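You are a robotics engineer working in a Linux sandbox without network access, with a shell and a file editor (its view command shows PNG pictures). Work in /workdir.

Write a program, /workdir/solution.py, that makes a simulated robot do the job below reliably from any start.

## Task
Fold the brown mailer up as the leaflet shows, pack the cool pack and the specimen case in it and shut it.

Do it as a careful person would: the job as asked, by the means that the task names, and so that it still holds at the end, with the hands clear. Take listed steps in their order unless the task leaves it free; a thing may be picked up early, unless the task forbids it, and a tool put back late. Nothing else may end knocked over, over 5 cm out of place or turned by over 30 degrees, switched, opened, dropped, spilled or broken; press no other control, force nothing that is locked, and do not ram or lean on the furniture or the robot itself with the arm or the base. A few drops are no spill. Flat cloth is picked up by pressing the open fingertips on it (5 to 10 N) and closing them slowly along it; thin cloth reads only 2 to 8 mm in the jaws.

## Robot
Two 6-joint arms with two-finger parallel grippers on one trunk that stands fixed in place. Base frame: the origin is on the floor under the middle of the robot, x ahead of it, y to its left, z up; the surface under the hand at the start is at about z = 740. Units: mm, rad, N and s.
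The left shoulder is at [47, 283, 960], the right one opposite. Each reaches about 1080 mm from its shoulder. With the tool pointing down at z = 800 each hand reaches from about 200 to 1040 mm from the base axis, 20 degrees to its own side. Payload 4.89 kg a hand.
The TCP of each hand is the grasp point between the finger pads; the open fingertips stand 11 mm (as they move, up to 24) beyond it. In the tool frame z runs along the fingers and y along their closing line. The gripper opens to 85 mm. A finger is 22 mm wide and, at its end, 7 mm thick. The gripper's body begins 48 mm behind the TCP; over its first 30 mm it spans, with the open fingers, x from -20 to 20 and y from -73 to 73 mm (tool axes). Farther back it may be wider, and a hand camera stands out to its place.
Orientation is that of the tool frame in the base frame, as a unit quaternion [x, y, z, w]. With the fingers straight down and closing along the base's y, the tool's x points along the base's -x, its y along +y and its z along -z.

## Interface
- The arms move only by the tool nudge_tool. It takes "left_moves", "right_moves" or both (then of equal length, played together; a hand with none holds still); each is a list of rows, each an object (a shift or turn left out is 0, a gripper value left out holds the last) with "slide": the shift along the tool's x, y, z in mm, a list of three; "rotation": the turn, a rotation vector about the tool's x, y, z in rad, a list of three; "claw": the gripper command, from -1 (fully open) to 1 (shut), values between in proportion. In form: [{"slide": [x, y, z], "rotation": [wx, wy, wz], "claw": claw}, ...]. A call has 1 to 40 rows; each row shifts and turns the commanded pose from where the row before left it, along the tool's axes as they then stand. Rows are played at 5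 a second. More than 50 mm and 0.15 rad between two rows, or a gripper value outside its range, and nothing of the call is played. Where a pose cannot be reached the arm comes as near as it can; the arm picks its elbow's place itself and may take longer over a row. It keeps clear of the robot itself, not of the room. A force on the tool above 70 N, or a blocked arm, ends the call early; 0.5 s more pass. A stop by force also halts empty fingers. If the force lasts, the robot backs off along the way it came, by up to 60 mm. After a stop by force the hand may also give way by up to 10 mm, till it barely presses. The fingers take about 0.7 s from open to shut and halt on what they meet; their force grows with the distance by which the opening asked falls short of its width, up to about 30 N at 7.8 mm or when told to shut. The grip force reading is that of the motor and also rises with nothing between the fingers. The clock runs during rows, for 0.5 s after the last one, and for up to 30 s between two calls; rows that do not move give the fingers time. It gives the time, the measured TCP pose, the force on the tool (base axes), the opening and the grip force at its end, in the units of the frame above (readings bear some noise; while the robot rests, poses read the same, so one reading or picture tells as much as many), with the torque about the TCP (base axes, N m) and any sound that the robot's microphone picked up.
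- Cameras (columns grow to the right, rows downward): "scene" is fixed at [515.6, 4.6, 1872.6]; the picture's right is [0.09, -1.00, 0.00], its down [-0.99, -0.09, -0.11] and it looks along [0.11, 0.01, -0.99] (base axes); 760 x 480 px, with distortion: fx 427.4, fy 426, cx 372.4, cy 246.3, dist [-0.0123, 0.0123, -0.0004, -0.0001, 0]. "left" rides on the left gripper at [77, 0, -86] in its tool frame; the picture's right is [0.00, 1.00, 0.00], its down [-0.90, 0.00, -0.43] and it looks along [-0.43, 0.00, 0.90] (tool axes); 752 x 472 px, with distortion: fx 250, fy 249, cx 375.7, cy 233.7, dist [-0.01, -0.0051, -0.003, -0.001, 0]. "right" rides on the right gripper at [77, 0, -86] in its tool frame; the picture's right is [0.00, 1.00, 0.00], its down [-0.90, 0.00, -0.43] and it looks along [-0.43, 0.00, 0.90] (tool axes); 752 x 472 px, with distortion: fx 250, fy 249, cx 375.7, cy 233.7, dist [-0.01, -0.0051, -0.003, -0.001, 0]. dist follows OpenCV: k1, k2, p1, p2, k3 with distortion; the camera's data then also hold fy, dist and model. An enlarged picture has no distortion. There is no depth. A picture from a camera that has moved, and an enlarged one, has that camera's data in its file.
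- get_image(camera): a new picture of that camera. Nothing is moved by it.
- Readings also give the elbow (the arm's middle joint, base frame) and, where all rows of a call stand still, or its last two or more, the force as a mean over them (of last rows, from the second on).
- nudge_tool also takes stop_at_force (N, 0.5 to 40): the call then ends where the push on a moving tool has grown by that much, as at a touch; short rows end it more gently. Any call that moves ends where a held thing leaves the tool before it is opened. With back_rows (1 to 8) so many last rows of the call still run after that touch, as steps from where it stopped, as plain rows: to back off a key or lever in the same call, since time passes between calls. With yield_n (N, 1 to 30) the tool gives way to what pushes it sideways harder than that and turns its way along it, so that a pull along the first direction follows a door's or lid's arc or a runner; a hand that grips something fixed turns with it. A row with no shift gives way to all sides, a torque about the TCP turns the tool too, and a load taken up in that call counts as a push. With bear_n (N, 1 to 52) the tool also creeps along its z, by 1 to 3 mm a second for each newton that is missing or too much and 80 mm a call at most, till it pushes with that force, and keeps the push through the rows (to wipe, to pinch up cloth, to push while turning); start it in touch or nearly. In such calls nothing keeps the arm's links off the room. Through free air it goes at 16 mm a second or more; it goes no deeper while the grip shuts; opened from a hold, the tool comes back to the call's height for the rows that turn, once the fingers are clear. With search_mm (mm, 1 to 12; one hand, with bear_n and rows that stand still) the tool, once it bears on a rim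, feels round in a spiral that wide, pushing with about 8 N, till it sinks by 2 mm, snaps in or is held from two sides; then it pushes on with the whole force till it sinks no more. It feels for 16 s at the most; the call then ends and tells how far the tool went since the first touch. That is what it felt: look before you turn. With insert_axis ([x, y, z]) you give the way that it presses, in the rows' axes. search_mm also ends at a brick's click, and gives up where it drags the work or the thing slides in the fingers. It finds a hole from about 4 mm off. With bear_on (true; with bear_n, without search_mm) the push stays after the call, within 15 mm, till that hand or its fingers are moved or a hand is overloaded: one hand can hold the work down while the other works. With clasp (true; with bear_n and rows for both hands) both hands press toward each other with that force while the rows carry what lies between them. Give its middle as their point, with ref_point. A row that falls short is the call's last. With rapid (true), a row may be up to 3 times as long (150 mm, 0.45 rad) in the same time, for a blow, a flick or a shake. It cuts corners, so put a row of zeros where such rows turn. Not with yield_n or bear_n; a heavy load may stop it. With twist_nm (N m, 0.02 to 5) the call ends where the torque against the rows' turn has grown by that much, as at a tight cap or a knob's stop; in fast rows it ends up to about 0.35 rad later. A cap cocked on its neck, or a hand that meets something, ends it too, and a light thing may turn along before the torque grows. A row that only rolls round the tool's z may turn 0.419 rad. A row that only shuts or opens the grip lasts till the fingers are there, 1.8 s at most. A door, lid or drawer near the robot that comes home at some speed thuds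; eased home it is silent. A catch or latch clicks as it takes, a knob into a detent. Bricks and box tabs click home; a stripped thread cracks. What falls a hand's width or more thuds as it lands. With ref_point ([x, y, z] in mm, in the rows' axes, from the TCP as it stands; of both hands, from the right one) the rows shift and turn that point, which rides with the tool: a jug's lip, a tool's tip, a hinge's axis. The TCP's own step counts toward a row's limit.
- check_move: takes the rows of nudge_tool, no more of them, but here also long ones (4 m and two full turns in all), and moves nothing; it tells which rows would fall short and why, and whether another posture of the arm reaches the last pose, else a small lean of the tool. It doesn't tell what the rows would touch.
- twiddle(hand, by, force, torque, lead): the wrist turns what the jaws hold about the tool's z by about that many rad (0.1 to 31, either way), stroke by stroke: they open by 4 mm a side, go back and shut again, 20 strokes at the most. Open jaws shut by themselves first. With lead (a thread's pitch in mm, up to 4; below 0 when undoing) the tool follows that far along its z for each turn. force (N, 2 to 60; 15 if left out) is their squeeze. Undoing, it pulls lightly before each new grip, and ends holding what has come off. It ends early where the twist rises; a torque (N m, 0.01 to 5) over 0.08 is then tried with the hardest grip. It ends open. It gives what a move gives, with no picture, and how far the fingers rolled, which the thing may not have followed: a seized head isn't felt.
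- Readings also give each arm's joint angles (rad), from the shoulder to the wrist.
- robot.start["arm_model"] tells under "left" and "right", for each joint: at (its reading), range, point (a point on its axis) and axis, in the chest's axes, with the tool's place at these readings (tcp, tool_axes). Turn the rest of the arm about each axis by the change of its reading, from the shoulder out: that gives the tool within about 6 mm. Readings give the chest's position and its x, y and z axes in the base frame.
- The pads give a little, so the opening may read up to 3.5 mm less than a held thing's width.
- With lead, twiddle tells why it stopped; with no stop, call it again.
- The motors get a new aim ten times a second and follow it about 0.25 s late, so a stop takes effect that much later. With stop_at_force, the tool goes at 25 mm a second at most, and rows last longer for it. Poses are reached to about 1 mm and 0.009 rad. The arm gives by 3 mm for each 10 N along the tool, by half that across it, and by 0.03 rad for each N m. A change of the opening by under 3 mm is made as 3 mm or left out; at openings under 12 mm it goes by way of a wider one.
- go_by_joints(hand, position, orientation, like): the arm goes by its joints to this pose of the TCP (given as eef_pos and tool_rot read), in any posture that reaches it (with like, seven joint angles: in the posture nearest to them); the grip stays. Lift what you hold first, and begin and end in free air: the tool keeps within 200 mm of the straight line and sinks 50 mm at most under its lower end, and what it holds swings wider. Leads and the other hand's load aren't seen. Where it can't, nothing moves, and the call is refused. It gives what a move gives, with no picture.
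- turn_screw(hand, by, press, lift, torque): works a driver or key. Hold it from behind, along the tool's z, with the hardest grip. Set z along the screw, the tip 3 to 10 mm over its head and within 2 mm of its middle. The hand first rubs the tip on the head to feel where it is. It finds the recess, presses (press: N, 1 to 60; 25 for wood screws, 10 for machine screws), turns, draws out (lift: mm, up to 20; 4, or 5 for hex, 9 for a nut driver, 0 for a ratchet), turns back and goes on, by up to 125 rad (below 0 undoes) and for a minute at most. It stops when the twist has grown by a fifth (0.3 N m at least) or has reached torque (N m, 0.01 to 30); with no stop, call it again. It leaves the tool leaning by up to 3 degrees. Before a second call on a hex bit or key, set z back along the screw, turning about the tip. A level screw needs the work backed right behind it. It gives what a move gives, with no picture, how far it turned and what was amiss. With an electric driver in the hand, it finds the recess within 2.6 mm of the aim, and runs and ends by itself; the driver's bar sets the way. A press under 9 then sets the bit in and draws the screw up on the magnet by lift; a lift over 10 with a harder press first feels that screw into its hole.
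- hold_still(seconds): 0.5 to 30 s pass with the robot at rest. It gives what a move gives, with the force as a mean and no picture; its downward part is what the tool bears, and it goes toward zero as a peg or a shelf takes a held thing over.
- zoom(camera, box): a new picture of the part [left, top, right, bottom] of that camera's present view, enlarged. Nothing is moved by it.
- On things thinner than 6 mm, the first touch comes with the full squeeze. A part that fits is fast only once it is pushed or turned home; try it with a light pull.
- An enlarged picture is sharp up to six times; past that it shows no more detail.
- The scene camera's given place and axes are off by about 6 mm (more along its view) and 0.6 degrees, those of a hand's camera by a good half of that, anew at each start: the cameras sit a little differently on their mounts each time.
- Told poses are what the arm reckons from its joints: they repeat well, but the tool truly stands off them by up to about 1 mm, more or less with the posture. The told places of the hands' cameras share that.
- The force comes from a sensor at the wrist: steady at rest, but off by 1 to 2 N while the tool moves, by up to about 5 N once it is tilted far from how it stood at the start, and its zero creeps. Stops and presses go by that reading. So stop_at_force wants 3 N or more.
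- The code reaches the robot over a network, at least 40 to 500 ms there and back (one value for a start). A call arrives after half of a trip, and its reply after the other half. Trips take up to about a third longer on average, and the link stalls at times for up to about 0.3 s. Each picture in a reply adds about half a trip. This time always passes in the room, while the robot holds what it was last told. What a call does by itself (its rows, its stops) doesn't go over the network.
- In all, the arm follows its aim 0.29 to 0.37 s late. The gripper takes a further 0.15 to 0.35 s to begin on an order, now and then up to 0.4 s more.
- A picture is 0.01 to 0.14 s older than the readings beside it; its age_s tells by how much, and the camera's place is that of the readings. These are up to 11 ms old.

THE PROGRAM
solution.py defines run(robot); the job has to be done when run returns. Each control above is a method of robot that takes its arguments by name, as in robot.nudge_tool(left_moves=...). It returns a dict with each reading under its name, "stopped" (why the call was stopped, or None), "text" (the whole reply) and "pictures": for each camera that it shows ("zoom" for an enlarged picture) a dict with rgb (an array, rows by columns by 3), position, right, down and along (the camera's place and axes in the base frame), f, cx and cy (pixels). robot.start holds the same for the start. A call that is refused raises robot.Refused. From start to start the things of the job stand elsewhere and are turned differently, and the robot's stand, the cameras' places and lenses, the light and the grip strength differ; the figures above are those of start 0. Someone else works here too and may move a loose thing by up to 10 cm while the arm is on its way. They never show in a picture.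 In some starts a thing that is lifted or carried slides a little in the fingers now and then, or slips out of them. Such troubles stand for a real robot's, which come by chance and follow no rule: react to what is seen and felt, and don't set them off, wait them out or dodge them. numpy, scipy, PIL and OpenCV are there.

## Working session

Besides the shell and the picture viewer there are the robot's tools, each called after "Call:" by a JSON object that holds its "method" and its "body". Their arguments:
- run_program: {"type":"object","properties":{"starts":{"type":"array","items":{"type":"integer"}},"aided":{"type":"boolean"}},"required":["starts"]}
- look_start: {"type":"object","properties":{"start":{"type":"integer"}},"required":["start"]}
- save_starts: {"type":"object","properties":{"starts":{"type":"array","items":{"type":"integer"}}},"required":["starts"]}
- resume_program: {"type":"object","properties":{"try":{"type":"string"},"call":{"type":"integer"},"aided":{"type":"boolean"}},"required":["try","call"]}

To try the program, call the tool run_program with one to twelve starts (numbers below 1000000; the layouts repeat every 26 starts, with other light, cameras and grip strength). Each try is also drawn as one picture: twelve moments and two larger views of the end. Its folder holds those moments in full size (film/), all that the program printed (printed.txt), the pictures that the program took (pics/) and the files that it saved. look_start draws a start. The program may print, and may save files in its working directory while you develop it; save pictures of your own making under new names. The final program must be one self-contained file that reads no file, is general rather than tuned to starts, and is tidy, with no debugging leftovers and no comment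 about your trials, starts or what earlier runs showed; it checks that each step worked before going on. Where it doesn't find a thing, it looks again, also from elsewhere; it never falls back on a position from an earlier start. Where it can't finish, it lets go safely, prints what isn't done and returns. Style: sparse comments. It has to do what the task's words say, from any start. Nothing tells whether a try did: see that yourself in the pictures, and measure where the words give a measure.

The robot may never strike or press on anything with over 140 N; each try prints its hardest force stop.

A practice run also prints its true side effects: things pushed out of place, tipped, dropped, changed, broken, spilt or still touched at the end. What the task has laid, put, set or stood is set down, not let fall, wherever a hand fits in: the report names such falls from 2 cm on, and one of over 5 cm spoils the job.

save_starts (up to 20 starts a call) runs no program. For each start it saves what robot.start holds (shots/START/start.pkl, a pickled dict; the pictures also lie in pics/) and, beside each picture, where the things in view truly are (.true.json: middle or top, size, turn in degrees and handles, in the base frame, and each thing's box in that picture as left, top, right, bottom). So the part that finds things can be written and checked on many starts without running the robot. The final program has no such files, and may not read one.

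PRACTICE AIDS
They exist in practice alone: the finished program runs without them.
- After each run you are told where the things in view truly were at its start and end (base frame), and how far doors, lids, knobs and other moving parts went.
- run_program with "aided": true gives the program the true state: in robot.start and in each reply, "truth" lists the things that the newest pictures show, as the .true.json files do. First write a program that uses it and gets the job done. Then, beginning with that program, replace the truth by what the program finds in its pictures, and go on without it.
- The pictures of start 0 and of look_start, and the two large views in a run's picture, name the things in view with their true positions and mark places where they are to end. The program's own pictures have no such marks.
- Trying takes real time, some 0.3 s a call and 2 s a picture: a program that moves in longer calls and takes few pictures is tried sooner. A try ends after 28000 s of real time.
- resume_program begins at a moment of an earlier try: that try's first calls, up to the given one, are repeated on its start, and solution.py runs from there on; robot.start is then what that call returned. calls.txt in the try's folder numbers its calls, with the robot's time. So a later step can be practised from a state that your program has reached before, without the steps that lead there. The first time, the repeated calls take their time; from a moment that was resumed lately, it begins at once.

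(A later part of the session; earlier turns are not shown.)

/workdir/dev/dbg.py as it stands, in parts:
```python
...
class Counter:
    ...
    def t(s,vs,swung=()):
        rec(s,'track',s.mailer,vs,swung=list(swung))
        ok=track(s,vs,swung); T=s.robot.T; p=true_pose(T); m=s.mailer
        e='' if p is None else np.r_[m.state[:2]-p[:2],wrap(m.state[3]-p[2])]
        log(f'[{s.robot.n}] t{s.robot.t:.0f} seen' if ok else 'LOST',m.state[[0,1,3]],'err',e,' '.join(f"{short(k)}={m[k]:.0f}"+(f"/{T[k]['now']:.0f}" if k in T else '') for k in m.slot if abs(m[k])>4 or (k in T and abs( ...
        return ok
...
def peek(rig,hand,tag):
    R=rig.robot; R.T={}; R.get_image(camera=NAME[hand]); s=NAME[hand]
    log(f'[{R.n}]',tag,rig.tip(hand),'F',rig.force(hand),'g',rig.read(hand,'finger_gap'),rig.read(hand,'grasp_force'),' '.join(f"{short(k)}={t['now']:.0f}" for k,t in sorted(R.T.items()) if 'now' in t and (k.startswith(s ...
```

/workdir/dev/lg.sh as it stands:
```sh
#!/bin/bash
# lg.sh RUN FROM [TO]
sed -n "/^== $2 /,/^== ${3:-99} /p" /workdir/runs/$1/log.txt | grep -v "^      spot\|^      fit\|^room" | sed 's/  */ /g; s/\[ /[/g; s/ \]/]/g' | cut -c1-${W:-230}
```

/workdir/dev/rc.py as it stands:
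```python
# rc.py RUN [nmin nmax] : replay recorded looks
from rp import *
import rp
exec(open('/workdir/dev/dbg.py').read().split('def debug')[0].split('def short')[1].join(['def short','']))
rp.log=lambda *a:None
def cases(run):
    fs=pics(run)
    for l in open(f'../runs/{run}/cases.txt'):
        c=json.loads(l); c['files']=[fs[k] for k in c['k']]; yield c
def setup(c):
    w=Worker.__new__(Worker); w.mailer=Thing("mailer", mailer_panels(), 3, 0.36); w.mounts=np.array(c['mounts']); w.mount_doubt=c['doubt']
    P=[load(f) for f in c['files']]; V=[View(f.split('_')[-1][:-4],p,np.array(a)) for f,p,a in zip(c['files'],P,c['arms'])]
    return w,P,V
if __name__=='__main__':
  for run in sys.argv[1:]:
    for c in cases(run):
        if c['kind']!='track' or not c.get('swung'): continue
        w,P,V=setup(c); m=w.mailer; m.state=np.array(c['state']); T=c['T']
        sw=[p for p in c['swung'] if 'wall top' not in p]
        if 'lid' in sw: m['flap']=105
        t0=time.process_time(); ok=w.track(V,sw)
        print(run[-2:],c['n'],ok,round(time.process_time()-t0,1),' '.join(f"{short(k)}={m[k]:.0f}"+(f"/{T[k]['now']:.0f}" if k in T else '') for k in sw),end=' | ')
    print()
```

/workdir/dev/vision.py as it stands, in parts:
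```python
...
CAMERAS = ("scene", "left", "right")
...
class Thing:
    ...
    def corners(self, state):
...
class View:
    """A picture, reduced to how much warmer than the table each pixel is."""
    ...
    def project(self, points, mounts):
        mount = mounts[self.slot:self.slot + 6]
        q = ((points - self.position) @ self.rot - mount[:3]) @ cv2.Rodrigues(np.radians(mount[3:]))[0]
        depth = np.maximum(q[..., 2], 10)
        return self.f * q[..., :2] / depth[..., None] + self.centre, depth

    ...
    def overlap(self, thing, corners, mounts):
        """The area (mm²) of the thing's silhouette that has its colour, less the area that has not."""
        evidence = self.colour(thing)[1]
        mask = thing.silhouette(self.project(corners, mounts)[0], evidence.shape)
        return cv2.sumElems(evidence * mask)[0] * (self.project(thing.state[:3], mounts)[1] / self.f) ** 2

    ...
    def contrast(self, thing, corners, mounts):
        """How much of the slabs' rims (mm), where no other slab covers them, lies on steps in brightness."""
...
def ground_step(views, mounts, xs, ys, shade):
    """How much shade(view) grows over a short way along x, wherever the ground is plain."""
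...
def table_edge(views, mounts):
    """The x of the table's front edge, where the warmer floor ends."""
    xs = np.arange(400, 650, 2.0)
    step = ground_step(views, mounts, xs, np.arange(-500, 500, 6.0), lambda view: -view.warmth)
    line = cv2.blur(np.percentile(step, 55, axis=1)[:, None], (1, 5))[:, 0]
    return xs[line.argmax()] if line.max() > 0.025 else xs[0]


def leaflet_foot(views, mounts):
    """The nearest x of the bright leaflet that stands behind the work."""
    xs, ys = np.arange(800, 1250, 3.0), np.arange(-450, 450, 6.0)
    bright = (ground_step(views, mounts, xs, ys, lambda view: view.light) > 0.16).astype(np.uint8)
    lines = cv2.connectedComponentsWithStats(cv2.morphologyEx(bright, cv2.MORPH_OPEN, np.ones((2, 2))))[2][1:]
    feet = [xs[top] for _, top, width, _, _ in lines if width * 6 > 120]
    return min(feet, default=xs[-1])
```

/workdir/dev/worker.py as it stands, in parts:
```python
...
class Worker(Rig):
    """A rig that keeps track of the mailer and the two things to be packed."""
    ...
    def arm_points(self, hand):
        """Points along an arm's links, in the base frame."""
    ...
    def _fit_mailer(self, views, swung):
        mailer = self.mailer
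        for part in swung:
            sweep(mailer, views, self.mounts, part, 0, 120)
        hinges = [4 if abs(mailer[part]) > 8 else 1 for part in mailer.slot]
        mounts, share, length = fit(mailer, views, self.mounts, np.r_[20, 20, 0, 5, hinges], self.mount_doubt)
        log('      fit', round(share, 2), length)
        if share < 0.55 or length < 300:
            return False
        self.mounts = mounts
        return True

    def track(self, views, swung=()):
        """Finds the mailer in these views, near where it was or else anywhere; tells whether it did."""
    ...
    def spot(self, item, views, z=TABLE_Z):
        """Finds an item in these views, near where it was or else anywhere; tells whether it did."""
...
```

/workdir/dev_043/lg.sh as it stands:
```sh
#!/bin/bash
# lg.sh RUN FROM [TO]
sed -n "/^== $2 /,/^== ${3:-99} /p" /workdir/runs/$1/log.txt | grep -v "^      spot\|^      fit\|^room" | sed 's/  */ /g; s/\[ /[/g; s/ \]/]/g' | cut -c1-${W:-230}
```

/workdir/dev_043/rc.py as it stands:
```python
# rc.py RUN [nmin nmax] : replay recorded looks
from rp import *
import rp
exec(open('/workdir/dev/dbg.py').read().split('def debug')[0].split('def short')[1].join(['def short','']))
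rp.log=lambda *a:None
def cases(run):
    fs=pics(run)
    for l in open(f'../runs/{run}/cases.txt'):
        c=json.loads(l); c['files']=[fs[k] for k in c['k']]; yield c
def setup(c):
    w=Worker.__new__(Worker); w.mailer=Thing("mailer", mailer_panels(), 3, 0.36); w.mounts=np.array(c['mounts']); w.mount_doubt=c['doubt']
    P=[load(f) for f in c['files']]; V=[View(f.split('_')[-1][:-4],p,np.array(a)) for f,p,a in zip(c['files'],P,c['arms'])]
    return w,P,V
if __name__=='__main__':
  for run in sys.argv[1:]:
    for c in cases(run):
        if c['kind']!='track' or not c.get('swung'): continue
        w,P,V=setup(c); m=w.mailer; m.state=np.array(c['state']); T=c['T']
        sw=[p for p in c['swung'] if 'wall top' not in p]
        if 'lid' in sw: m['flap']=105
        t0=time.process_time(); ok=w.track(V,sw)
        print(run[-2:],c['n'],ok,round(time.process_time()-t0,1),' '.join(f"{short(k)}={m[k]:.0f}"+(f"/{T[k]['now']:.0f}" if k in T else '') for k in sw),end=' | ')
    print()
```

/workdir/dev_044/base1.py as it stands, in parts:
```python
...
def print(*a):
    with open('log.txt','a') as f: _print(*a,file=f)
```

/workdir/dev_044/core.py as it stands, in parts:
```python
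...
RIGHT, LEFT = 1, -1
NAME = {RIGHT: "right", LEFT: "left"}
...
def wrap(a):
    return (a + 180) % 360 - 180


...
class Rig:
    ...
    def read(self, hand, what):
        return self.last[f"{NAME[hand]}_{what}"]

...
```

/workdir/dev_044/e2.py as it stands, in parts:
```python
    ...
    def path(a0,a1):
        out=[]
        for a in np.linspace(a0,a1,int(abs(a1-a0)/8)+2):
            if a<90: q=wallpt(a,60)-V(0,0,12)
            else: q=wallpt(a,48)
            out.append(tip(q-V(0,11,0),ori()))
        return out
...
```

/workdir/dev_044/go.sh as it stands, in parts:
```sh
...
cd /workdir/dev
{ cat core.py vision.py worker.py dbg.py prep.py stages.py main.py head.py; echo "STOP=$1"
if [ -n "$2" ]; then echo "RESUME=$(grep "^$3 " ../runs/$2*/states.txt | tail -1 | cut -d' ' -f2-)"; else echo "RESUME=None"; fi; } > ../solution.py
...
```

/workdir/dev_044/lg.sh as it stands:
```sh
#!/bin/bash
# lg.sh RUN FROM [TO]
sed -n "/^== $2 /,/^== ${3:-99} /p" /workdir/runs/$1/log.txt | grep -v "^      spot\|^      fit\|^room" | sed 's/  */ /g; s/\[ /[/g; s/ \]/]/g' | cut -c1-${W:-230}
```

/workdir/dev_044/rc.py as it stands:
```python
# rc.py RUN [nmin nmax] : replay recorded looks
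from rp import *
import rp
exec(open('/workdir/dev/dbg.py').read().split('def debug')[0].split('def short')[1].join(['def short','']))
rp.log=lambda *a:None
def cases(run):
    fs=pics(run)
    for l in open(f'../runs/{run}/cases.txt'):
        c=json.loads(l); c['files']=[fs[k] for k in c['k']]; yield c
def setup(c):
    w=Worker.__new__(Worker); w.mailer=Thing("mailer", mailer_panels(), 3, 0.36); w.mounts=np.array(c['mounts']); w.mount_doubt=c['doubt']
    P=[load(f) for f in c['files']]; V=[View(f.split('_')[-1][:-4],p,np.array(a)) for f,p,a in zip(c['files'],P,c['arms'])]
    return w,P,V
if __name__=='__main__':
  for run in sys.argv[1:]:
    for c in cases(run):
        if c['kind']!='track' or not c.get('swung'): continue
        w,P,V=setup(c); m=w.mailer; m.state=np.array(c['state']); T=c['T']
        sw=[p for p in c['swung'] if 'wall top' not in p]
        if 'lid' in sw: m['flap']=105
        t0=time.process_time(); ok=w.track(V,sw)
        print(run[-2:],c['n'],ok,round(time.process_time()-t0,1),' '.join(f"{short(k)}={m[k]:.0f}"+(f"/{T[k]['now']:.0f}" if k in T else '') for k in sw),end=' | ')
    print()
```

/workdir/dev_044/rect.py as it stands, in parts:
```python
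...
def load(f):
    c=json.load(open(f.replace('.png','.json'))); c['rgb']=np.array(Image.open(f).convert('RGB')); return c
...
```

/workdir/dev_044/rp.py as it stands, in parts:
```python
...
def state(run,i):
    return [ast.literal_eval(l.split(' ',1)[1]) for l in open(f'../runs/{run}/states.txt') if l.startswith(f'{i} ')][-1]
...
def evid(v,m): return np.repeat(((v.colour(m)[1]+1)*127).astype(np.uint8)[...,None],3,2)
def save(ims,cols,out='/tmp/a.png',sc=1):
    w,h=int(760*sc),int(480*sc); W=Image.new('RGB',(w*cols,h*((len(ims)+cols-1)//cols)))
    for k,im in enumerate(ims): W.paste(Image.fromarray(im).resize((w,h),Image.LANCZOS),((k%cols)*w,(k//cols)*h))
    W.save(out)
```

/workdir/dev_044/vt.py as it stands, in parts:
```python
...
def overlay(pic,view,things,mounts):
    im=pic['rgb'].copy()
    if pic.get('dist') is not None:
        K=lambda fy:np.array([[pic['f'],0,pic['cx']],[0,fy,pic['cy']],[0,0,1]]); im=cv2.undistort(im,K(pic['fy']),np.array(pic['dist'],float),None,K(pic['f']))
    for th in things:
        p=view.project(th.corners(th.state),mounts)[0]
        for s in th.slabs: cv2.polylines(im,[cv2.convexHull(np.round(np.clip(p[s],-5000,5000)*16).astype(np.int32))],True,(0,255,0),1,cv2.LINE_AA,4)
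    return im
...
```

```bash
cd /workdir/runs; W=170 ../dev/lg.sh 044_start37 12 13; W=170 ../dev/lg.sh 044_start42 11 13 | grep "palm\|click"; W=200 ../dev/lg.sh 044_start30 1 19 | grep "^==\|drift" | cut -c1-40 | tr '\n' ' '
```

```text
== 12 roll the left wall in call 303 t 564.3 real 1786
drift [0.9 -0.1 -0.9]
[308] t574 seen [645.4 -4.2 -86.7] err [1.1 -0.9 0.2] fw=87/88 bw=89/88 row=88/90 rwt=89/92 riw=89/87 rfe=91 rbe=83/90 rw=28/24 low=34/39 liw=37/32 lfe=88/87 lbe=88/83
[312] down t 588.9 l [-93.4 18.3 24.2] F[1.4 0.6 3.9] g13.3 | r [39.1 -18.3 4.] F[2.4 -7.4 29.] g0.0
 # 314 nudge_tool ['stopped in row 2 (left hand): the held thing left the tool; the commanded pose is now the measured one']
[318] palm 12 18 [-94.1 17.5 16.8] F [-1.6 -1.7 16.5] g 12.4 1.1 bw=88 fw=88 liw=107 low=90 lwt=70 lid=-0
[322] palm 0 42 [-95.5 17.6 15.9] F [-6.3 -1.5 37.7] g 9.9 21.9 bw=88 fw=88 liw=100 low=90 lwt=80 lid=-0
[324] palm 12 46 [-93.6 17.5 14.2] F [-2.5 -1.7 34.8] g 12.1 1.9 bw=89 fw=89 liw=88 low=90 lwt=92 lid=-0
[330] palm 12 18 [-94.1 16.9 15.4] F [-1.3 -1.9 15.3] g 12.1 1.2 bw=89 fw=89 liw=89 low=90 lwt=91 lid=-0
[334] palm 0 42 [-95.5 17.2 14.6] F [-6.2 -1.3 35.8] g 9.6 28.5 bw=89 fw=89 liw=89 low=90 lwt=91 lid=-0
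[336] palm 12 51 [-93.7 16.7 13.7] F [-3. -1.4 38.6] g 12.4 0.3 bw=89 fw=89 liw=86 low=90 lwt=94 lid=-0
[342] palm 12 18 [-94. 17.3 15.] F [-1.4 0.3 15.1] g 12.4 0.3 bw=89 fw=89 liw=87 low=90 lwt=93 lid=-0
[346] palm 0 42 [-95.5 17.2 15.] F [-6.2 -3. 39.9] g 9.6 28.9 bw=89 fw=89 liw=88 low=90 lwt=93 lid=-0
[349] palm 12 56 [-93.7 16.3 13.1] F [-6. -0.9 52.8] g 12.4 0.1 bw=89 fw=89 liw=86 low=90 lwt=94 lid=-0
[355] palm 12 18 [-93.5 16.6 15.2] F [-1.1 -2.2 13.7] g 12.4 0.4 bw=89 fw=89 liw=86 low=90 lwt=93 lid=-0
[359] palm 0 42 [-95.4 16.6 14.9] F [-6.2 -3.8 37.2] g 9.6 28.8 bw=89 fw=89 liw=88 low=90 lwt=93 lid=-0
[362] palm 12 61 [-93.7 15.3 13.5] F [-5.3 -2. 50.7] g 12.7 1.0 bw=89 fw=89 liw=86 low=90 lwt=94 lid=-0
[371] t675 seen [646.5 -2.2 -86.8] err [0.8 0.8 0.] fw=88/89 bw=90/89 row=88/90 rwt=88/92 riw=89/87 rfe=90 rbe=82 rw=25/24 low=97/90 lwt=2/93 liw=44/87 lfe=86/90 lbe=86/9
== 13 pack the cool pack call 371 t 675.3 real 2152
[246] palm 12 18 [93.2 18.3 18.5] F [-4.5 0.2 16.] g 12.8 1.9 riw=119 row=90 rwt=56
[250] palm 0 42 [94.7 18.2 18.2] F [1. -2. 40.5] g 9.2 24.5 riw=119 row=90 rwt=61
[252] palm 12 46 [93.2 17.4 16.] F [-1.8 -0.1 36.2] g 12.4 1.0 riw=108 row=90 rwt=69
[258] palm 12 18 [93.7 17.6 16.6] F [-4.4 1.2 18.5] g 12.4 0.5 riw=107 row=90 rwt=70
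[262] palm 0 42 [94.4 18. 16.2] F [1.1 -0.8 40.8] g 9.6 35.0 riw=107 row=90 rwt=73
 # 263 nudge_tool ['heard: click, click']
[264] palm 12 51 [93.6 17.4 14.] F [-2.8 -0.6 35.] g 12.0 0.0 riw=89 row=90 rwt=91
[285] palm 12 18 [-94.3 17.7 17.9] F [-2.6 1. 16.3] g 12.4 2.9 bw=88 fw=88 liw=118 low=90 lwt=58 lid=-0
[289] palm 0 42 [-95.7 17.9 17.2] F [-9. -4.3 40.3] g 9.2 34.7 bw=88 fw=88 liw=119 low=90 lwt=61 lid=-0
[292] palm 12 46 [-94.5 16.8 14.7] F [-6.2 -3.2 47.] g 12.4 0.6 bw=88 fw=88 liw=110 low=90 lwt=69 lid=-0
[298] palm 12 18 [-94.4 17.7 16.1] F [-3.5 0.2 18.5] g 12.4 0.9 bw=88 fw=88 liw=108 low=90 lwt=69 lid=-0
[302] palm 0 42 [-95.7 17.8 15.9] F [-9.3 -4.4 41.8] g 9.2 35.0 bw=88 fw=88 liw=109 low=90 lwt=71 lid=-0
 # 303 nudge_tool ['heard: click, click']
[304] palm 12 51 [-94. 17.5 13.2] F [-3.9 -1.1 36.] g 12.4 1.2 bw=89 fw=89 liw=90 low=90 lwt=91 lid=-0
== 1 bend a wing call 55 t 76.5 real 238 drift [2.4 0.6 -4.1] == 2 lift the lid call 75 t 112.2 real 3 drift [0. -0.2 -3.6] == 3 fold the back wall call 97 t 160.9  drift [0.7 0. -2.6] == 4 crease the right inner wall call 11 drift [3.2 0.6 -1.5] == 5 crease the left inner wall call 129 drift [-3.2 -0.3 -0.9] == 6 fold the front wall call 148 t 271. drift [0.8 -1.5 -3.] == 7 fold the right ears in call 170 t 3 drift [0.2 -1.6 -1.5] == 8 fold the left ears in call 190 t 36 drift [0.1 0.6 -1.1] == 9 raise the right wall call 211 t 414 drift [-0.1 0.2 -3.2] == 10 raise the left wall call 227 t 448 drift [-0.8 1. -2.7] == 11 roll the right wall in call 244 t  drift [0.2 0.1 -3.3] == 12 roll the left wall in call 275 t 5 drift [-0.4 -0.5 -1.] == 13 pack the cool pack call 302 t 582. == 14 pack the specimen case call 331 t  == 15 fold the right wing call 356 t 658 drift [1.2 0.3 -2.1] == 16 fold the left wing call 376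 t 703. drift [-1.2 -0.4 -1.6] == 17 bend the tuck flap call 396 t 753. drift [-0.9 0.1 -1.3] == 18 shut the lid call 411 t 792.1 real drift [-1.2 0. -1.3] drift [-1.2 0.4 -1.5] drift [-1.1 0.7 -1.4] 
```

```bash
cd /workdir/runs; ls 044_start37 | head -20; sed -n '322,326p' 044_start37/calls.txt | cut -c1-300; grep -c click 044_start37/calls.txt; sed -n "/^== 18 /,\$p" 044_start30/log.txt | sed 's/  */ /g; s/\[ /[/g; s/ \]/]/g' | cut -c1-260
```

```text
calls.txt
cases.txt
film
film.png
log.txt
pics
printed.txt
solution.py
states.txt
322 601.0 s get_image
323 604.2 s nudge_tool
324 604.5 s get_image
325 606.0 s hold_still
326 608.8 s nudge_tool
0
== 18 shut the lid call 411 t 792.1 real 2402
drift [-1.2 0. -1.3]
 fit 0.96 2568
[415] t800 seen [637.3 -0.3 -91.9] err [0.3 0.7 0.3] fw=89/90 bw=91/90 flap=43/44 row=91/90 rwt=100/85 riw=90/94 rfe=82 rbe=82 rw=100/95 low=90/90 lwt=84/92 liw=89/87 lfe=84 lbe=85 lw=101/96
[418] tucked [18.6 -17.2 81.] F [-1.2 -3.3 1.4] g 48.4 0.0 bw=91 flap=124 fw=90 liw=88 lwt=92 lid=61
[420] down [18.3 -35.5 69.1] F [-0.6 1.4 4.1] g 75.1 2.0 bw=91 flap=94 fw=89 liw=88 lwt=92 lid=85
[422] up [18.7 -38.3 124.5] F [-0.2 -0. 0.2] g 0.0 21.3 bw=91 flap=94 fw=89 liw=88 lwt=92 lid=85
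[424] closed t 823.7 l [18.4 -37.5 59.4] F[-0.3 -1.5 2.1] g0.0 | r [103.2 -14.3 61.2] F[1.8 -7.5 34.5] g0.0
 fit 0.98 4140
[430] t830 seen [637.4 -0.3 -91.9] err [0.1 0.7 0.2] fw=90/89 bw=92/91 lid=82/91 flap=99/88 row=90/90 rwt=98/85 riw=90/94 rfe=83 rbe=83 rw=100/95 low=91/90 lwt=84/92 liw=89/88 lfe=84/90 lbe=84 lw=101/96
drift [-1.2 0.4 -1.5]
 fit 0.98 2760
[434] t839 seen [637.3 -0.2 -91.8] err [-0.2 0.8 0.2] fw=90/89 bw=92/91 lid=84/91 flap=98/88 row=91/90 rwt=100/85 riw=90/94 rfe=81 rbe=80 rw=99/95 low=90/90 lwt=83/92 liw=89/88 lfe=84 lbe=84 lw=101/96
[437] tucked [18.8 -17.7 80.5] F [-0.4 0.6 0.2] g 51.6 0.1 bw=91 flap=89 fw=89 liw=88 low=90 lwt=92 lid=91
[439] down [18.6 -36.8 66.8] F [-0.2 -0. -0.3] g 74.8 0.0 bw=91 flap=89 fw=89 liw=88 low=90 lwt=92 lid=91
[442] up [20.2 -38.4 125.3] F [-0.2 -0.3 -0.1] g 0.0 24.0 bw=91 flap=89 fw=89 liw=88 low=90 lwt=92 lid=91
[444] closed t 864.7 l [20.1 -37.2 60.1] F[-1. -0.5 0.6] g0.0 | r [103.3 -13.5 60.8] F[1.7 -7.4 34.4] g0.0
 fit 0.97 4206
[450] t870 seen [638.1 -0.2 -91.7] err [0.1 0.8 0.] fw=90/89 bw=92/91 lid=82/91 flap=110/89 row=90/90 rwt=99/85 riw=89/94 rfe=83 rbe=83 rw=99/95 low=90/90 lwt=83/92 liw=89/88 lfe=84/90 lbe=84 lw=101/96
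drift [-1.1 0.7 -1.4]
 fit 1.0 2670
[454] t880 seen [638. -0.5 -91.7] err [-0. 0.5 0.1] fw=90/89 bw=92/91 lid=84/91 flap=110/89 row=90/90 rwt=100/85 riw=90/94 rfe=81 rbe=80 rw=99/95 low=90/90 lwt=82/92 liw=89/88 lfe=84 lbe=83 lw=101/96
[457] tucked [20.2 -17.6 80.6] F [-0.7 -1. -0.1] g 50.9 0.1 bw=91 flap=89 fw=89 liw=88 low=90 lwt=92 lid=91
[459] down [20. -36.6 67.3] F [-0.3 0.3 0.6] g 74.0 0.1 bw=91 flap=89 fw=89 liw=88 low=90 lwt=92 lid=91
[461] up [20.1 -38.1 124.8] F [-1.2 -0.3 -0.6] g 0.0 23.1 bw=91 flap=89 fw=89 liw=88 low=90 lwt=92 lid=91
[463] closed t 902.8 l [19.6 -37.3 60.2] F[-0.3 -1.5 0.8] g0.0 | r [102.3 -13.4 61.] F[1.7 -7.3 33.4] g0.0
 fit 0.97 4386
[470] t911 seen [638.5 -0.2 -91.6] err [-0. 0.3 0.4] fw=90/89 bw=92/91 lid=88/91 flap=88/89 row=90/90 rwt=99/85 riw=88/94 rfe=83 rbe=83 rw=99/95 low=90/90 lwt=82/92 liw=89/88 lfe=84/90 lbe=84 lw=101/96
real 2731 t 910.7
```

```bash
cd /workdir/runs; for s in 043_* 044_*; do echo $s $(sed -n "/^== 18 /,\$p" $s/log.txt | grep seen | sed -n 2p | grep -o "\b\(fw\|bw\|lid\|flap\|rwt\|lwt\)=[-0-9/]*"); done; cd ../dev; cat > /tmp/l30.py <<'E'
import sys; sys.path.insert(0,'/workdir/dev')
from rc import *
c=[c for c in cases('044_start30') if c['kind']=='track' and 'lid' in c['swung']][0]
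w,P,V=setup(c); m=w.mailer; m.state=np.array(c['state'])
for a in range(70,100,3):
    m['lid']=a; cs=m.corners(m.state)
    print(a,[round(v.overlap(m,cs,w.mounts)) for v in V],[round(8*v.contrast(m,cs,w.mounts)) for v in V])
m['lid']=91; w.track(V,c['swung']); print(m['lid'])
ims=[]
for p,v in zip(P,V):
    u=v.project(m.state[:3]+(0,0,40),w.mounts)[0].astype(int); r=70 if v.slot==0 else 130
    for im in (overlay(p,v,[],w.mounts),overlay(p,v,[m],w.mounts)):
        im=np.pad(im,((200,200),(200,200),(0,0)))
        ims.append(im[u[1]+200-int(r*.63):u[1]+200+int(r*.63),u[0]+200-r:u[0]+200+r])
save(ims,2,sc=0.6)
E
python3 /tmp/l30.py
```

```text
043_start10 fw=89/89 bw=92/91 lid=91/91 flap=86/89 rwt=89/91 lwt=95/89
043_start17 fw=89/89 bw=92/91 lid=85/91 flap=93/89 rwt=95/87 lwt=96/91
043_start2 fw=89/89 bw=92/91 lid=91/90 flap=86/90 rwt=87/89 lwt=81/90
043_start6 fw=89/89 bw=92/91 lid=85/91 flap=93/88 rwt=82/90 lwt=78/91
043_start7 fw=89/89 bw=92/91 lid=90/91 flap=86/88 rwt=85/91 lwt=79/93
044_start26 fw=89/89 bw=92/91 lid=103/90 flap=105/90 rwt=96/89 lwt=92/88
044_start27 fw=89/89 bw=92/91 lid=98/91 flap=105/89 rwt=82/92 lwt=81/93
044_start29 fw=89/89 bw=92/91 lid=90/90 flap=87/89 rwt=90/89 lwt=95/92
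044_start30 fw=90/89 bw=92/91 lid=82/91 flap=99/88 rwt=98/85 lwt=84/92
044_start35
044_start37 fw=89/89 bw=92/91 lid=91/91 flap=86/88 rwt=85/92 lwt=2/93
044_start38 fw=89/89 bw=92/91 lid=89/91 flap=87/89 rwt=82/90 lwt=94/93
044_start39 fw=89/89 bw=92/91 lid=91/91 flap=90/89 rwt=87/90 lwt=99/92
044_start40 fw=90/89 bw=92/91 lid=87/91 flap=99/89 rwt=85/89 lwt=80/91
044_start41 fw=89/89 bw=92/91 lid=103/90 flap=105/89 rwt=95/92 lwt=92/89
044_start42 fw=89/89 bw=93/91 lid=91/90 flap=90/90 rwt=91/90 lwt=99/90
044_start44 fw=89/89 bw=92/91 lid=91/91 flap=90/89 rwt=92/91 lwt=84/92
70 [17151, 20798, 20644] [3982, 2753, 3471]
73 [17151, 21284, 21122] [3851, 2743, 3486]
76 [17151, 21728, 21603] [3648, 2860, 3669]
79 [17151, 22168, 22027] [3457, 3148, 3936]
82 [17151, 22598, 22423] [3303, 3433, 4444]
85 [17151, 22935, 22692] [3248, 3756, 4983]
88 [17151, 22959, 22705] [3298, 3854, 5135]
91 [17151, 22959, 22705] [3526, 3767, 5026]
94 [17151, 22959, 22705] [3741, 3890, 5205]
97 [17151, 22959, 22705] [4016, 3695, 5061]
81.8669564279315
```

View /tmp/a.png

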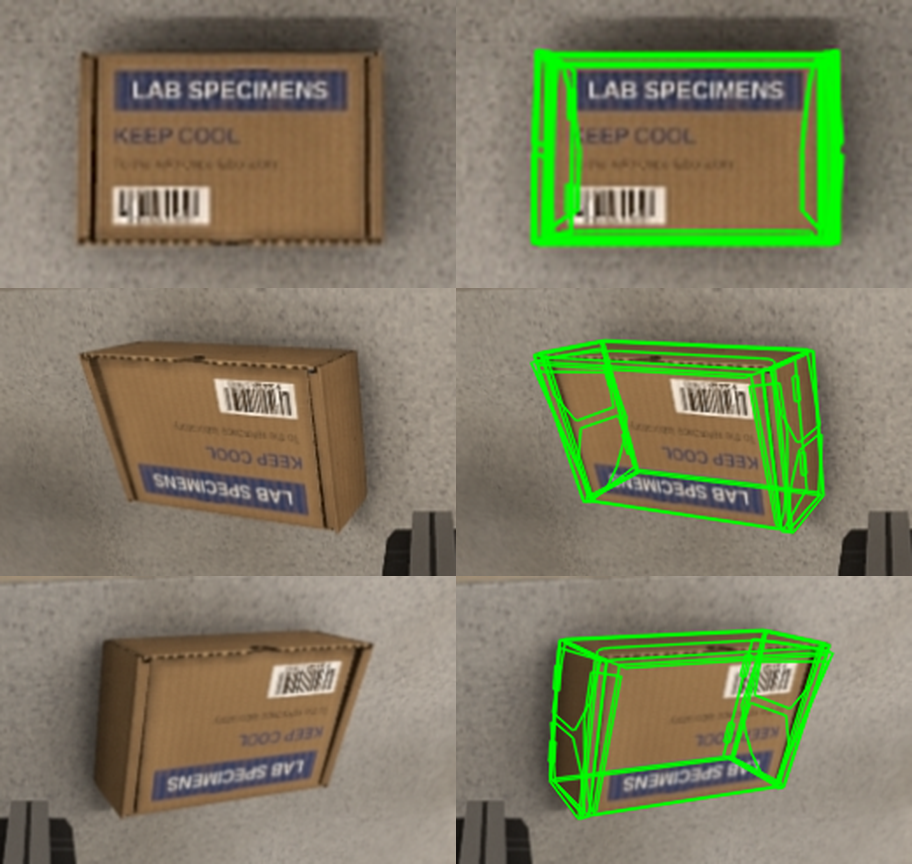

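```bash
cd /workdir/dev; python3 - <<'E'
p=open('worker.py').read()
p=p.replace("hinges = [4 if abs(mailer[part]) > 8 else 1 for part in mailer.slot]","hinges = [4 if 8 < mailer[part] < 84 else 0.7 for part in mailer.slot]")
open('worker.py','w').write(p)
p=open('dbg.py').read()
p=p.replace("R.T={}; R.get_image(camera=NAME[hand]); s=NAME[hand]","R.T={}; rig.clicks+=R.get_image(camera=NAME[hand])['text'].count('click'); s=NAME[hand]")
open('dbg.py','w').write(p)
E
(python3 rc.py 044_start26 044_start30 044_start41 > /tmp/r1.txt &  python3 rc.py 043_start6 043_start17 044_start40 > /tmp/r2.txt; wait); cat /tmp/r1.txt /tmp/r2.txt | sed 's/True [0-9.]* //g; s/\b[0-9][0-9] [0-9]* //g'; cat vt3.py; ls ../shots | tr '\n' ' '
```

```text
rw=29/32 | bw=48 | bw=77 | riw=39/39 | liw=40/40 | fw=80 | rbe=87/84 rfe=87/86 | lbe=84/83 lfe=87/86 | row=39/39 | low=39/39 | row=90/90 | low=90/90 | rw=96/94 | lw=97/94 | flap=45/44 | lid=105/90 flap=105/90 | 
rw=30/33 | bw=48 | bw=77 | riw=41/41 | liw=43/41 | fw=79 | rbe=84/83 rfe=90/86 | lbe=87/84 lfe=84/86 | row=38/40 | low=40/40 | row=90/90 | low=91/90 | rw=101/95 | lw=101/96 | flap=44/44 | lid=92/91 flap=99/88 | lid=93/91 flap=111/89 | lid=92/91 flap=85/89 | 
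rw=28/32 | bw=48 | bw=77 | riw=40/40 | liw=40/40 | fw=80 | rbe=87/85 rfe=87/85 | lbe=84/84 lfe=87/88 | row=38/39 | low=40/40 | row=90/90 | low=90/90 | rw=99/95 | lw=100/96 | flap=44/43 | lid=105/90 flap=105/89 | 
t6 77 rw=31/33 | t6 100 bw=48 | t6 114 bw=77 | t6 132 riw=39/40 | t6 152 liw=40/40 | t6 174 fw=87 | t6 196 rbe=87/86 rfe=87/87 | t6 216 lbe=87/84 lfe=90/88 | t6 234 row=40/40 | t6 250 low=39/40 | t6 293 row=89/90 | t6 320 low=90/90 | t6 404 rw=98/96 | t6 424 lw=97/94 | t6 439 flap=43/42 | t6 458 lid=87/91 flap=93/88 | 
rw=29/32 | bw=48 | bw=77 | riw=39/40 | liw=40/40 | fw=90 | rbe=84/84 rfe=87/87 | lbe=84/82 lfe=90/88 | row=40/40 | low=39/39 | row=90/90 | low=89/90 | rw=96/95 | lw=99/96 | flap=45/43 | lid=87/91 flap=93/89 | 
rw=30/32 | bw=49 | bw=77 | riw=40/40 | liw=40/40 | fw=80 | rbe=84/84 rfe=90/87 | lbe=87/85 lfe=90/88 | row=40/40 | low=39/40 | row=89/90 | low=90/90 | rw=96/95 | lw=101/95 | flap=47/47 | lid=93/91 flap=99/89 | 
from vt import *
out={}
for n in range(20):
    pics=[load(f'../shots/{n}/pics/000_{c}.png') for c in CAMERAS]
    views=[View(c,p) for c,p in zip(CAMERAS,pics)]
    m=Thing('brown mailer',mailer_panels(),3,0.36); mounts=np.zeros(18)
    A={t['name']:t for t in json.load(open(f'../shots/{n}/pics/000_scene.true.json'))['things']};T=A['brown mailer']
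    m.state[[0,1,3]]=*T['centre'][:2],T['yaw']
    mounts,q,L=fit(m,views,mounts,np.r_[30,30,0,8,np.zeros(16)],1)
    e,l=table_edge(views,mounts),leaflet_foot(views,mounts)
    print(n,e,l,[table_edge([v],mounts) for v in views],[leaflet_foot([v],mounts) for v in views],'blank max x',m.corners(m.state)[:,0].max().round())
    out[n]=dict(edge=e,leaflet=l,blank=[*T['centre'][:2],T['yaw']],items=[[*A[k]['centre'][:2],A[k]['yaw']] for k in('cool pack','specimen case')])
json.dump(out,open('layouts.json','w'))
0 1 10 11 12 13 14 15 16 17 18 19 2 3 4 5 6 7 8 9 
```

Call:
{"method": "save_starts", "body": {"starts": [1040,1041,1042,1043,1044,1045,1046,1047,1048,1049,1050,1051,1052,1053,1054,1055,1056,1057,1058,1059]}}

```text
shots/1040: start.pkl, pics/000_scene.true.json, pics/000_right.true.json, pics/000_left.true.json
shots/1041: start.pkl, pics/000_scene.true.json, pics/000_right.true.json, pics/000_left.true.json
shots/1042: start.pkl, pics/000_scene.true.json, pics/000_right.true.json, pics/000_left.true.json
shots/1043: start.pkl, pics/000_scene.true.json, pics/000_right.true.json, pics/000_left.true.json
shots/1044: start.pkl, pics/000_scene.true.json, pics/000_right.true.json, pics/000_left.true.json
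shots/1045: start.pkl, pics/000_scene.true.json, pics/000_right.true.json, pics/000_left.true.json
shots/1046: start.pkl, pics/000_scene.true.json, pics/000_right.true.json, pics/000_left.true.json
shots/1047: start.pkl, pics/000_scene.true.json, pics/000_right.true.json, pics/000_left.true.json
shots/1048: start.pkl, pics/000_scene.true.json, pics/000_right.true.json, pics/000_left.true.json
shots/1049: start.pkl, pics/000_scene.true.json, pics/000_right.true.json, pics/000_left.true.json
shots/1050: start.pkl, pics/000_scene.true.json, pics/000_right.true.json, pics/000_left.true.json
shots/1051: start.pkl, pics/000_scene.true.json, pics/000_right.true.json, pics/000_left.true.json
shots/1052: start.pkl, pics/000_scene.true.json, pics/000_right.true.json, pics/000_left.true.json
shots/1053: start.pkl, pics/000_scene.true.json, pics/000_right.true.json, pics/000_left.true.json
shots/1054: start.pkl, pics/000_scene.true.json, pics/000_right.true.json, pics/000_left.true.json
shots/1055: start.pkl, pics/000_scene.true.json, pics/000_right.true.json, pics/000_left.true.json
shots/1056: start.pkl, pics/000_scene.true.json, pics/000_right.true.json, pics/000_left.true.json
shots/1057: start.pkl, pics/000_scene.true.json, pics/000_right.true.json, pics/000_left.true.json
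shots/1058: start.pkl, pics/000_scene.true.json, pics/000_right.true.json, pics/000_left.true.json
shots/1059: start.pkl, pics/000_scene.true.json, pics/000_right.true.json, pics/000_left.true.json
```

Call:
{"method": "save_starts", "body": {"starts": [1066,1067,1068,1069,1070,1071,1072,1073,1074,1075,1076,1077,1078,1079,1080,1081,1082,1083,1084,1085]}}

```text
shots/1066: start.pkl, pics/000_scene.true.json, pics/000_right.true.json, pics/000_left.true.json
shots/1067: start.pkl, pics/000_scene.true.json, pics/000_right.true.json, pics/000_left.true.json
shots/1068: start.pkl, pics/000_scene.true.json, pics/000_right.true.json, pics/000_left.true.json
shots/1069: start.pkl, pics/000_scene.true.json, pics/000_right.true.json, pics/000_left.true.json
shots/1070: start.pkl, pics/000_scene.true.json, pics/000_right.true.json, pics/000_left.true.json
shots/1071: start.pkl, pics/000_scene.true.json, pics/000_right.true.json, pics/000_left.true.json
shots/1072: start.pkl, pics/000_scene.true.json, pics/000_right.true.json, pics/000_left.true.json
shots/1073: start.pkl, pics/000_scene.true.json, pics/000_right.true.json, pics/000_left.true.json
shots/1074: start.pkl, pics/000_scene.true.json, pics/000_right.true.json, pics/000_left.true.json
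shots/1075: start.pkl, pics/000_scene.true.json, pics/000_right.true.json, pics/000_left.true.json
shots/1076: start.pkl, pics/000_scene.true.json, pics/000_right.true.json, pics/000_left.true.json
shots/1077: start.pkl, pics/000_scene.true.json, pics/000_right.true.json, pics/000_left.true.json
shots/1078: start.pkl, pics/000_scene.true.json, pics/000_right.true.json, pics/000_left.true.json
shots/1079: start.pkl, pics/000_scene.true.json, pics/000_right.true.json, pics/000_left.true.json
shots/1080: start.pkl, pics/000_scene.true.json, pics/000_right.true.json, pics/000_left.true.json
shots/1081: start.pkl, pics/000_scene.true.json, pics/000_right.true.json, pics/000_left.true.json
shots/1082: start.pkl, pics/000_scene.true.json, pics/000_right.true.json, pics/000_left.true.json
shots/1083: start.pkl, pics/000_scene.true.json, pics/000_right.true.json, pics/000_left.true.json
shots/1084: start.pkl, pics/000_scene.true.json, pics/000_right.true.json, pics/000_left.true.json
shots/1085: start.pkl, pics/000_scene.true.json, pics/000_right.true.json, pics/000_left.true.json
```

```bash
cd /workdir/dev; cat > vs.py <<'E'
# vs.py START... : finding on saved start pictures
from rp import *
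import rp,pickle
rp.log=lambda *a:None
LAY=json.load(open('layouts.json'))
for n in sys.argv[1:]:
    S=pickle.load(open(f'../shots/{n}/start.pkl','rb'))
    class R: start=S
    w=Worker(R); arms=w.arm_points(LEFT)+w.arm_points(RIGHT)
    V=[View(c,S['pictures'][c],arms) for c in CAMERAS]
    A={}
    for c in CAMERAS: A.update({t['name']:t for t in json.load(open(f'../shots/{n}/pics/000_{c}.true.json'))['things']})
    ok=w.track(V); T=A.get('brown mailer'); m=w.mailer.state; L=LAY[str(int(n)%26)]
    s=f"{n} {int(ok)} {np.hypot(*(m[:2]-T['centre'][:2])):.1f} {abs(wrap(m[3]-T['yaw'])):.1f} edge {table_edge(V,w.mounts):.0f}/{L['edge']:.0f} foot {leaflet_foot(V,w.mounts):.0f}/{L['leaflet']:.0f}"
    for it in w.items.values():
        ok=w.spot(it,V); T=A.get(it.name)
        s+=f" | {int(ok)} "+(f"{np.hypot(*(it.state[:2]-T['centre'][:2])):.1f} {abs((it.state[3]-T['yaw']+90)%180-90):.1f}" if T else 'unseen')
    print(s,flush=True)
E
(python3 vs.py $(seq 1040 1059) > /tmp/v1.txt 2>&1 & python3 vs.py $(seq 1066 1085) > /tmp/v2.txt 2>&1; wait); cat /tmp/v1.txt /tmp/v2.txt
```

```text
1040 1 2.8 0.1 edge 524/530 foot 1037/1040 | 1 4.1 0.0 | 1 1.9 0.2
1041 1 2.0 0.0 edge 574/578 foot 1097/1100 | 1 3.3 2.0 | 1 2.0 1.4
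1042 1 1.7 0.4 edge 526/530 foot 995/986 | 1 0.2 0.8 | 1 2.8 0.1
1043 1 3.5 0.1 edge 528/528 foot 1061/1058 | 1 3.5 0.1 | 1 5.0 0.4
1044 1 4.9 0.3 edge 526/528 foot 1007/1010 | 1 6.2 2.5 | 1 5.2 0.2
1045 1 4.7 0.2 edge 530/528 foot 1004/1004 | 1 5.4 0.4 | 1 5.3 1.2
1046 1 3.5 0.2 edge 574/572 foot 1088/1091 | 1 5.4 0.2 | 1 4.0 0.2
1047 1 2.4 0.1 edge 480/478 foot 971/968 | 1 2.0 0.9 | 1 3.3 0.6
1048 1 2.5 0.4 edge 578/578 foot 1070/1055 | 1 2.7 1.6 | 1 2.3 0.2
1049 1 3.4 0.2 edge 530/524 foot 1031/1025 | 1 3.2 1.3 | 1 4.7 0.1
1050 1 1.5 0.4 edge 478/478 foot 989/992 | 1 1.2 1.6 | 1 1.1 0.1
1051 1 1.3 0.0 edge 530/526 foot 1016/1013 | 1 4.7 0.5 | 1 1.7 0.1
1052 1 3.3 0.1 edge 480/478 foot 1028/1025 | 1 4.6 1.0 | 1 4.2 1.5
1053 1 4.3 0.5 edge 530/528 foot 980/974 | 1 2.4 1.0 | 1 4.8 0.6
1054 1 2.9 0.3 edge 400/526 foot 1007/1004 | 1 5.1 2.1 | 1 3.6 0.1
1055 1 3.8 0.1 edge 574/576 foot 1079/1082 | 1 2.2 0.4 | 1 3.3 0.2
1056 1 3.1 0.0 edge 528/530 foot 1055/1055 | 1 4.7 0.4 | 1 4.4 0.1
1057 1 3.6 0.3 edge 480/478 foot 1010/1001 | 1 4.0 0.1 | 1 3.6 0.0
1058 1 3.5 0.4 edge 574/576 foot 1112/1115 | 1 3.2 2.5 | 1 4.8 0.1
1059 1 1.4 0.3 edge 528/528 foot 1070/1070 | 1 3.4 0.5 | 1 3.5 0.3
1066 1 0.5 0.1 edge 528/530 foot 1040/1040 | 1 2.1 1.3 | 1 1.3 0.2
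1067 1 2.6 0.3 edge 578/578 foot 1097/1100 | 1 4.4 0.1 | 1 3.2 0.9
1068 1 2.2 0.2 edge 528/530 foot 980/986 | 1 0.9 0.9 | 1 1.7 0.1
1069 1 0.7 0.2 edge 528/528 foot 1058/1058 | 1 2.0 0.2 | 1 1.8 0.3
1070 1 1.8 0.4 edge 526/528 foot 1007/1010 | 1 3.8 3.9 | 1 4.2 0.2
1071 1 2.5 0.4 edge 528/528 foot 1010/1004 | 1 3.7 0.5 | 1 6.4 0.2
1072 1 2.0 0.2 edge 578/572 foot 1094/1091 | 1 4.1 0.2 | 1 3.0 0.1
1073 1 2.8 0.2 edge 480/478 foot 971/968 | 1 2.0 0.1 | 1 4.4 0.7
1074 1 3.2 0.4 edge 580/578 foot 1055/1055 | 1 6.1 0.2 | 1 4.6 1.2
1075 1 2.0 0.0 edge 526/524 foot 1028/1025 | 1 3.2 0.0 | 1 3.4 0.2
1076 1 3.8 0.3 edge 480/478 foot 992/992 | 1 7.5 0.3 | 1 3.7 0.1
1077 1 0.5 0.3 edge 528/526 foot 1019/1013 | 1 1.9 1.1 | 1 2.4 0.2
1078 1 3.3 179.9 edge 476/478 foot 1022/1025 | 1 5.5 0.6 | 1 3.1 0.9
1079 1 2.0 0.5 edge 526/528 foot 971/974 | 1 0.8 0.6 | 1 2.8 0.3
1080 1 3.5 0.1 edge 400/526 foot 1007/1004 | 1 3.9 1.0 | 1 3.3 0.3
1081 1 1.5 0.3 edge 576/576 foot 1082/1082 | 1 4.9 0.1 | 1 1.1 0.1
1082 1 1.5 0.2 edge 528/530 foot 1052/1055 | 1 0.5 0.0 | 1 1.2 0.1
1083 1 2.2 0.4 edge 480/478 foot 1010/1001 | 1 1.8 0.1 | 1 2.8 0.1
1084 1 2.9 0.0 edge 578/576 foot 1118/1115 | 1 4.7 0.1 | 1 3.7 0.3
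1085 1 1.0 0.2 edge 524/528 foot 1070/1070 | 1 1.9 0.6 | 1 3.1 1.0
```

```bash
cd /workdir/dev; grep -H "^edge" ../runs/044_*/log.txt | sed 's/.*start//; s/\/log.txt//' | tr '\n' ';'; cat > /tmp/v2.py <<'E'
import sys; sys.path.insert(0,'/workdir/dev')
from rp import *
import pickle
ims=[]
for n in (1078,1054):
    S=pickle.load(open(f'../shots/{n}/start.pkl','rb'))
    class R: start=S
    w=Worker(R); arms=w.arm_points(LEFT)+w.arm_points(RIGHT)
    V=[View(c,S['pictures'][c],arms) for c in CAMERAS]
    w.track(V)
    ims+=[overlay(S['pictures'][c],v,[w.mailer],w.mounts) for c,v in zip(CAMERAS,V)]
    if n==1078: ims+=[evid(v,w.mailer) for v in V]
    else:
        xs = np.arange(400, 650, 2.0)
        step = ground_step(V, w.mounts, xs, np.arange(-500, 500, 6.0), lambda view: -view.warmth)
        print([ (q,np.percentile(step,q,axis=1).max().round(3),xs[np.percentile(step,q,axis=1).argmax()]) for q in (40,55,65,75)])
save(ims,3,sc=0.62)
E
python3 /tmp/v2.py
```

```text
26:edge 530.0 foot 1043.0;27:edge 576.0 foot 1094.0;29:edge 528.0 foot 1058.0;30:edge 530.0 foot 1010.0;35:edge 528.0 foot 1028.0;37:edge 530.0 foot 1019.0;38:edge 478.0 foot 1028.0;39:edge 526.0 foot 971.0;40:edge 530.0 foot 1043.0;41:edge 574.0 foot 1079.0;42:edge 528.0 foot 1052.0;44:edge 574.0 foot 1112.0;      fit 0.61 2304
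      fit 0.02 84
      fit 0.97 4122
[(40, np.float64(0.001), np.float64(438.0)), (55, np.float64(0.01), np.float64(530.0)), (65, np.float64(0.079), np.float64(526.0)), (75, np.float64(0.118), np.float64(528.0))]
```

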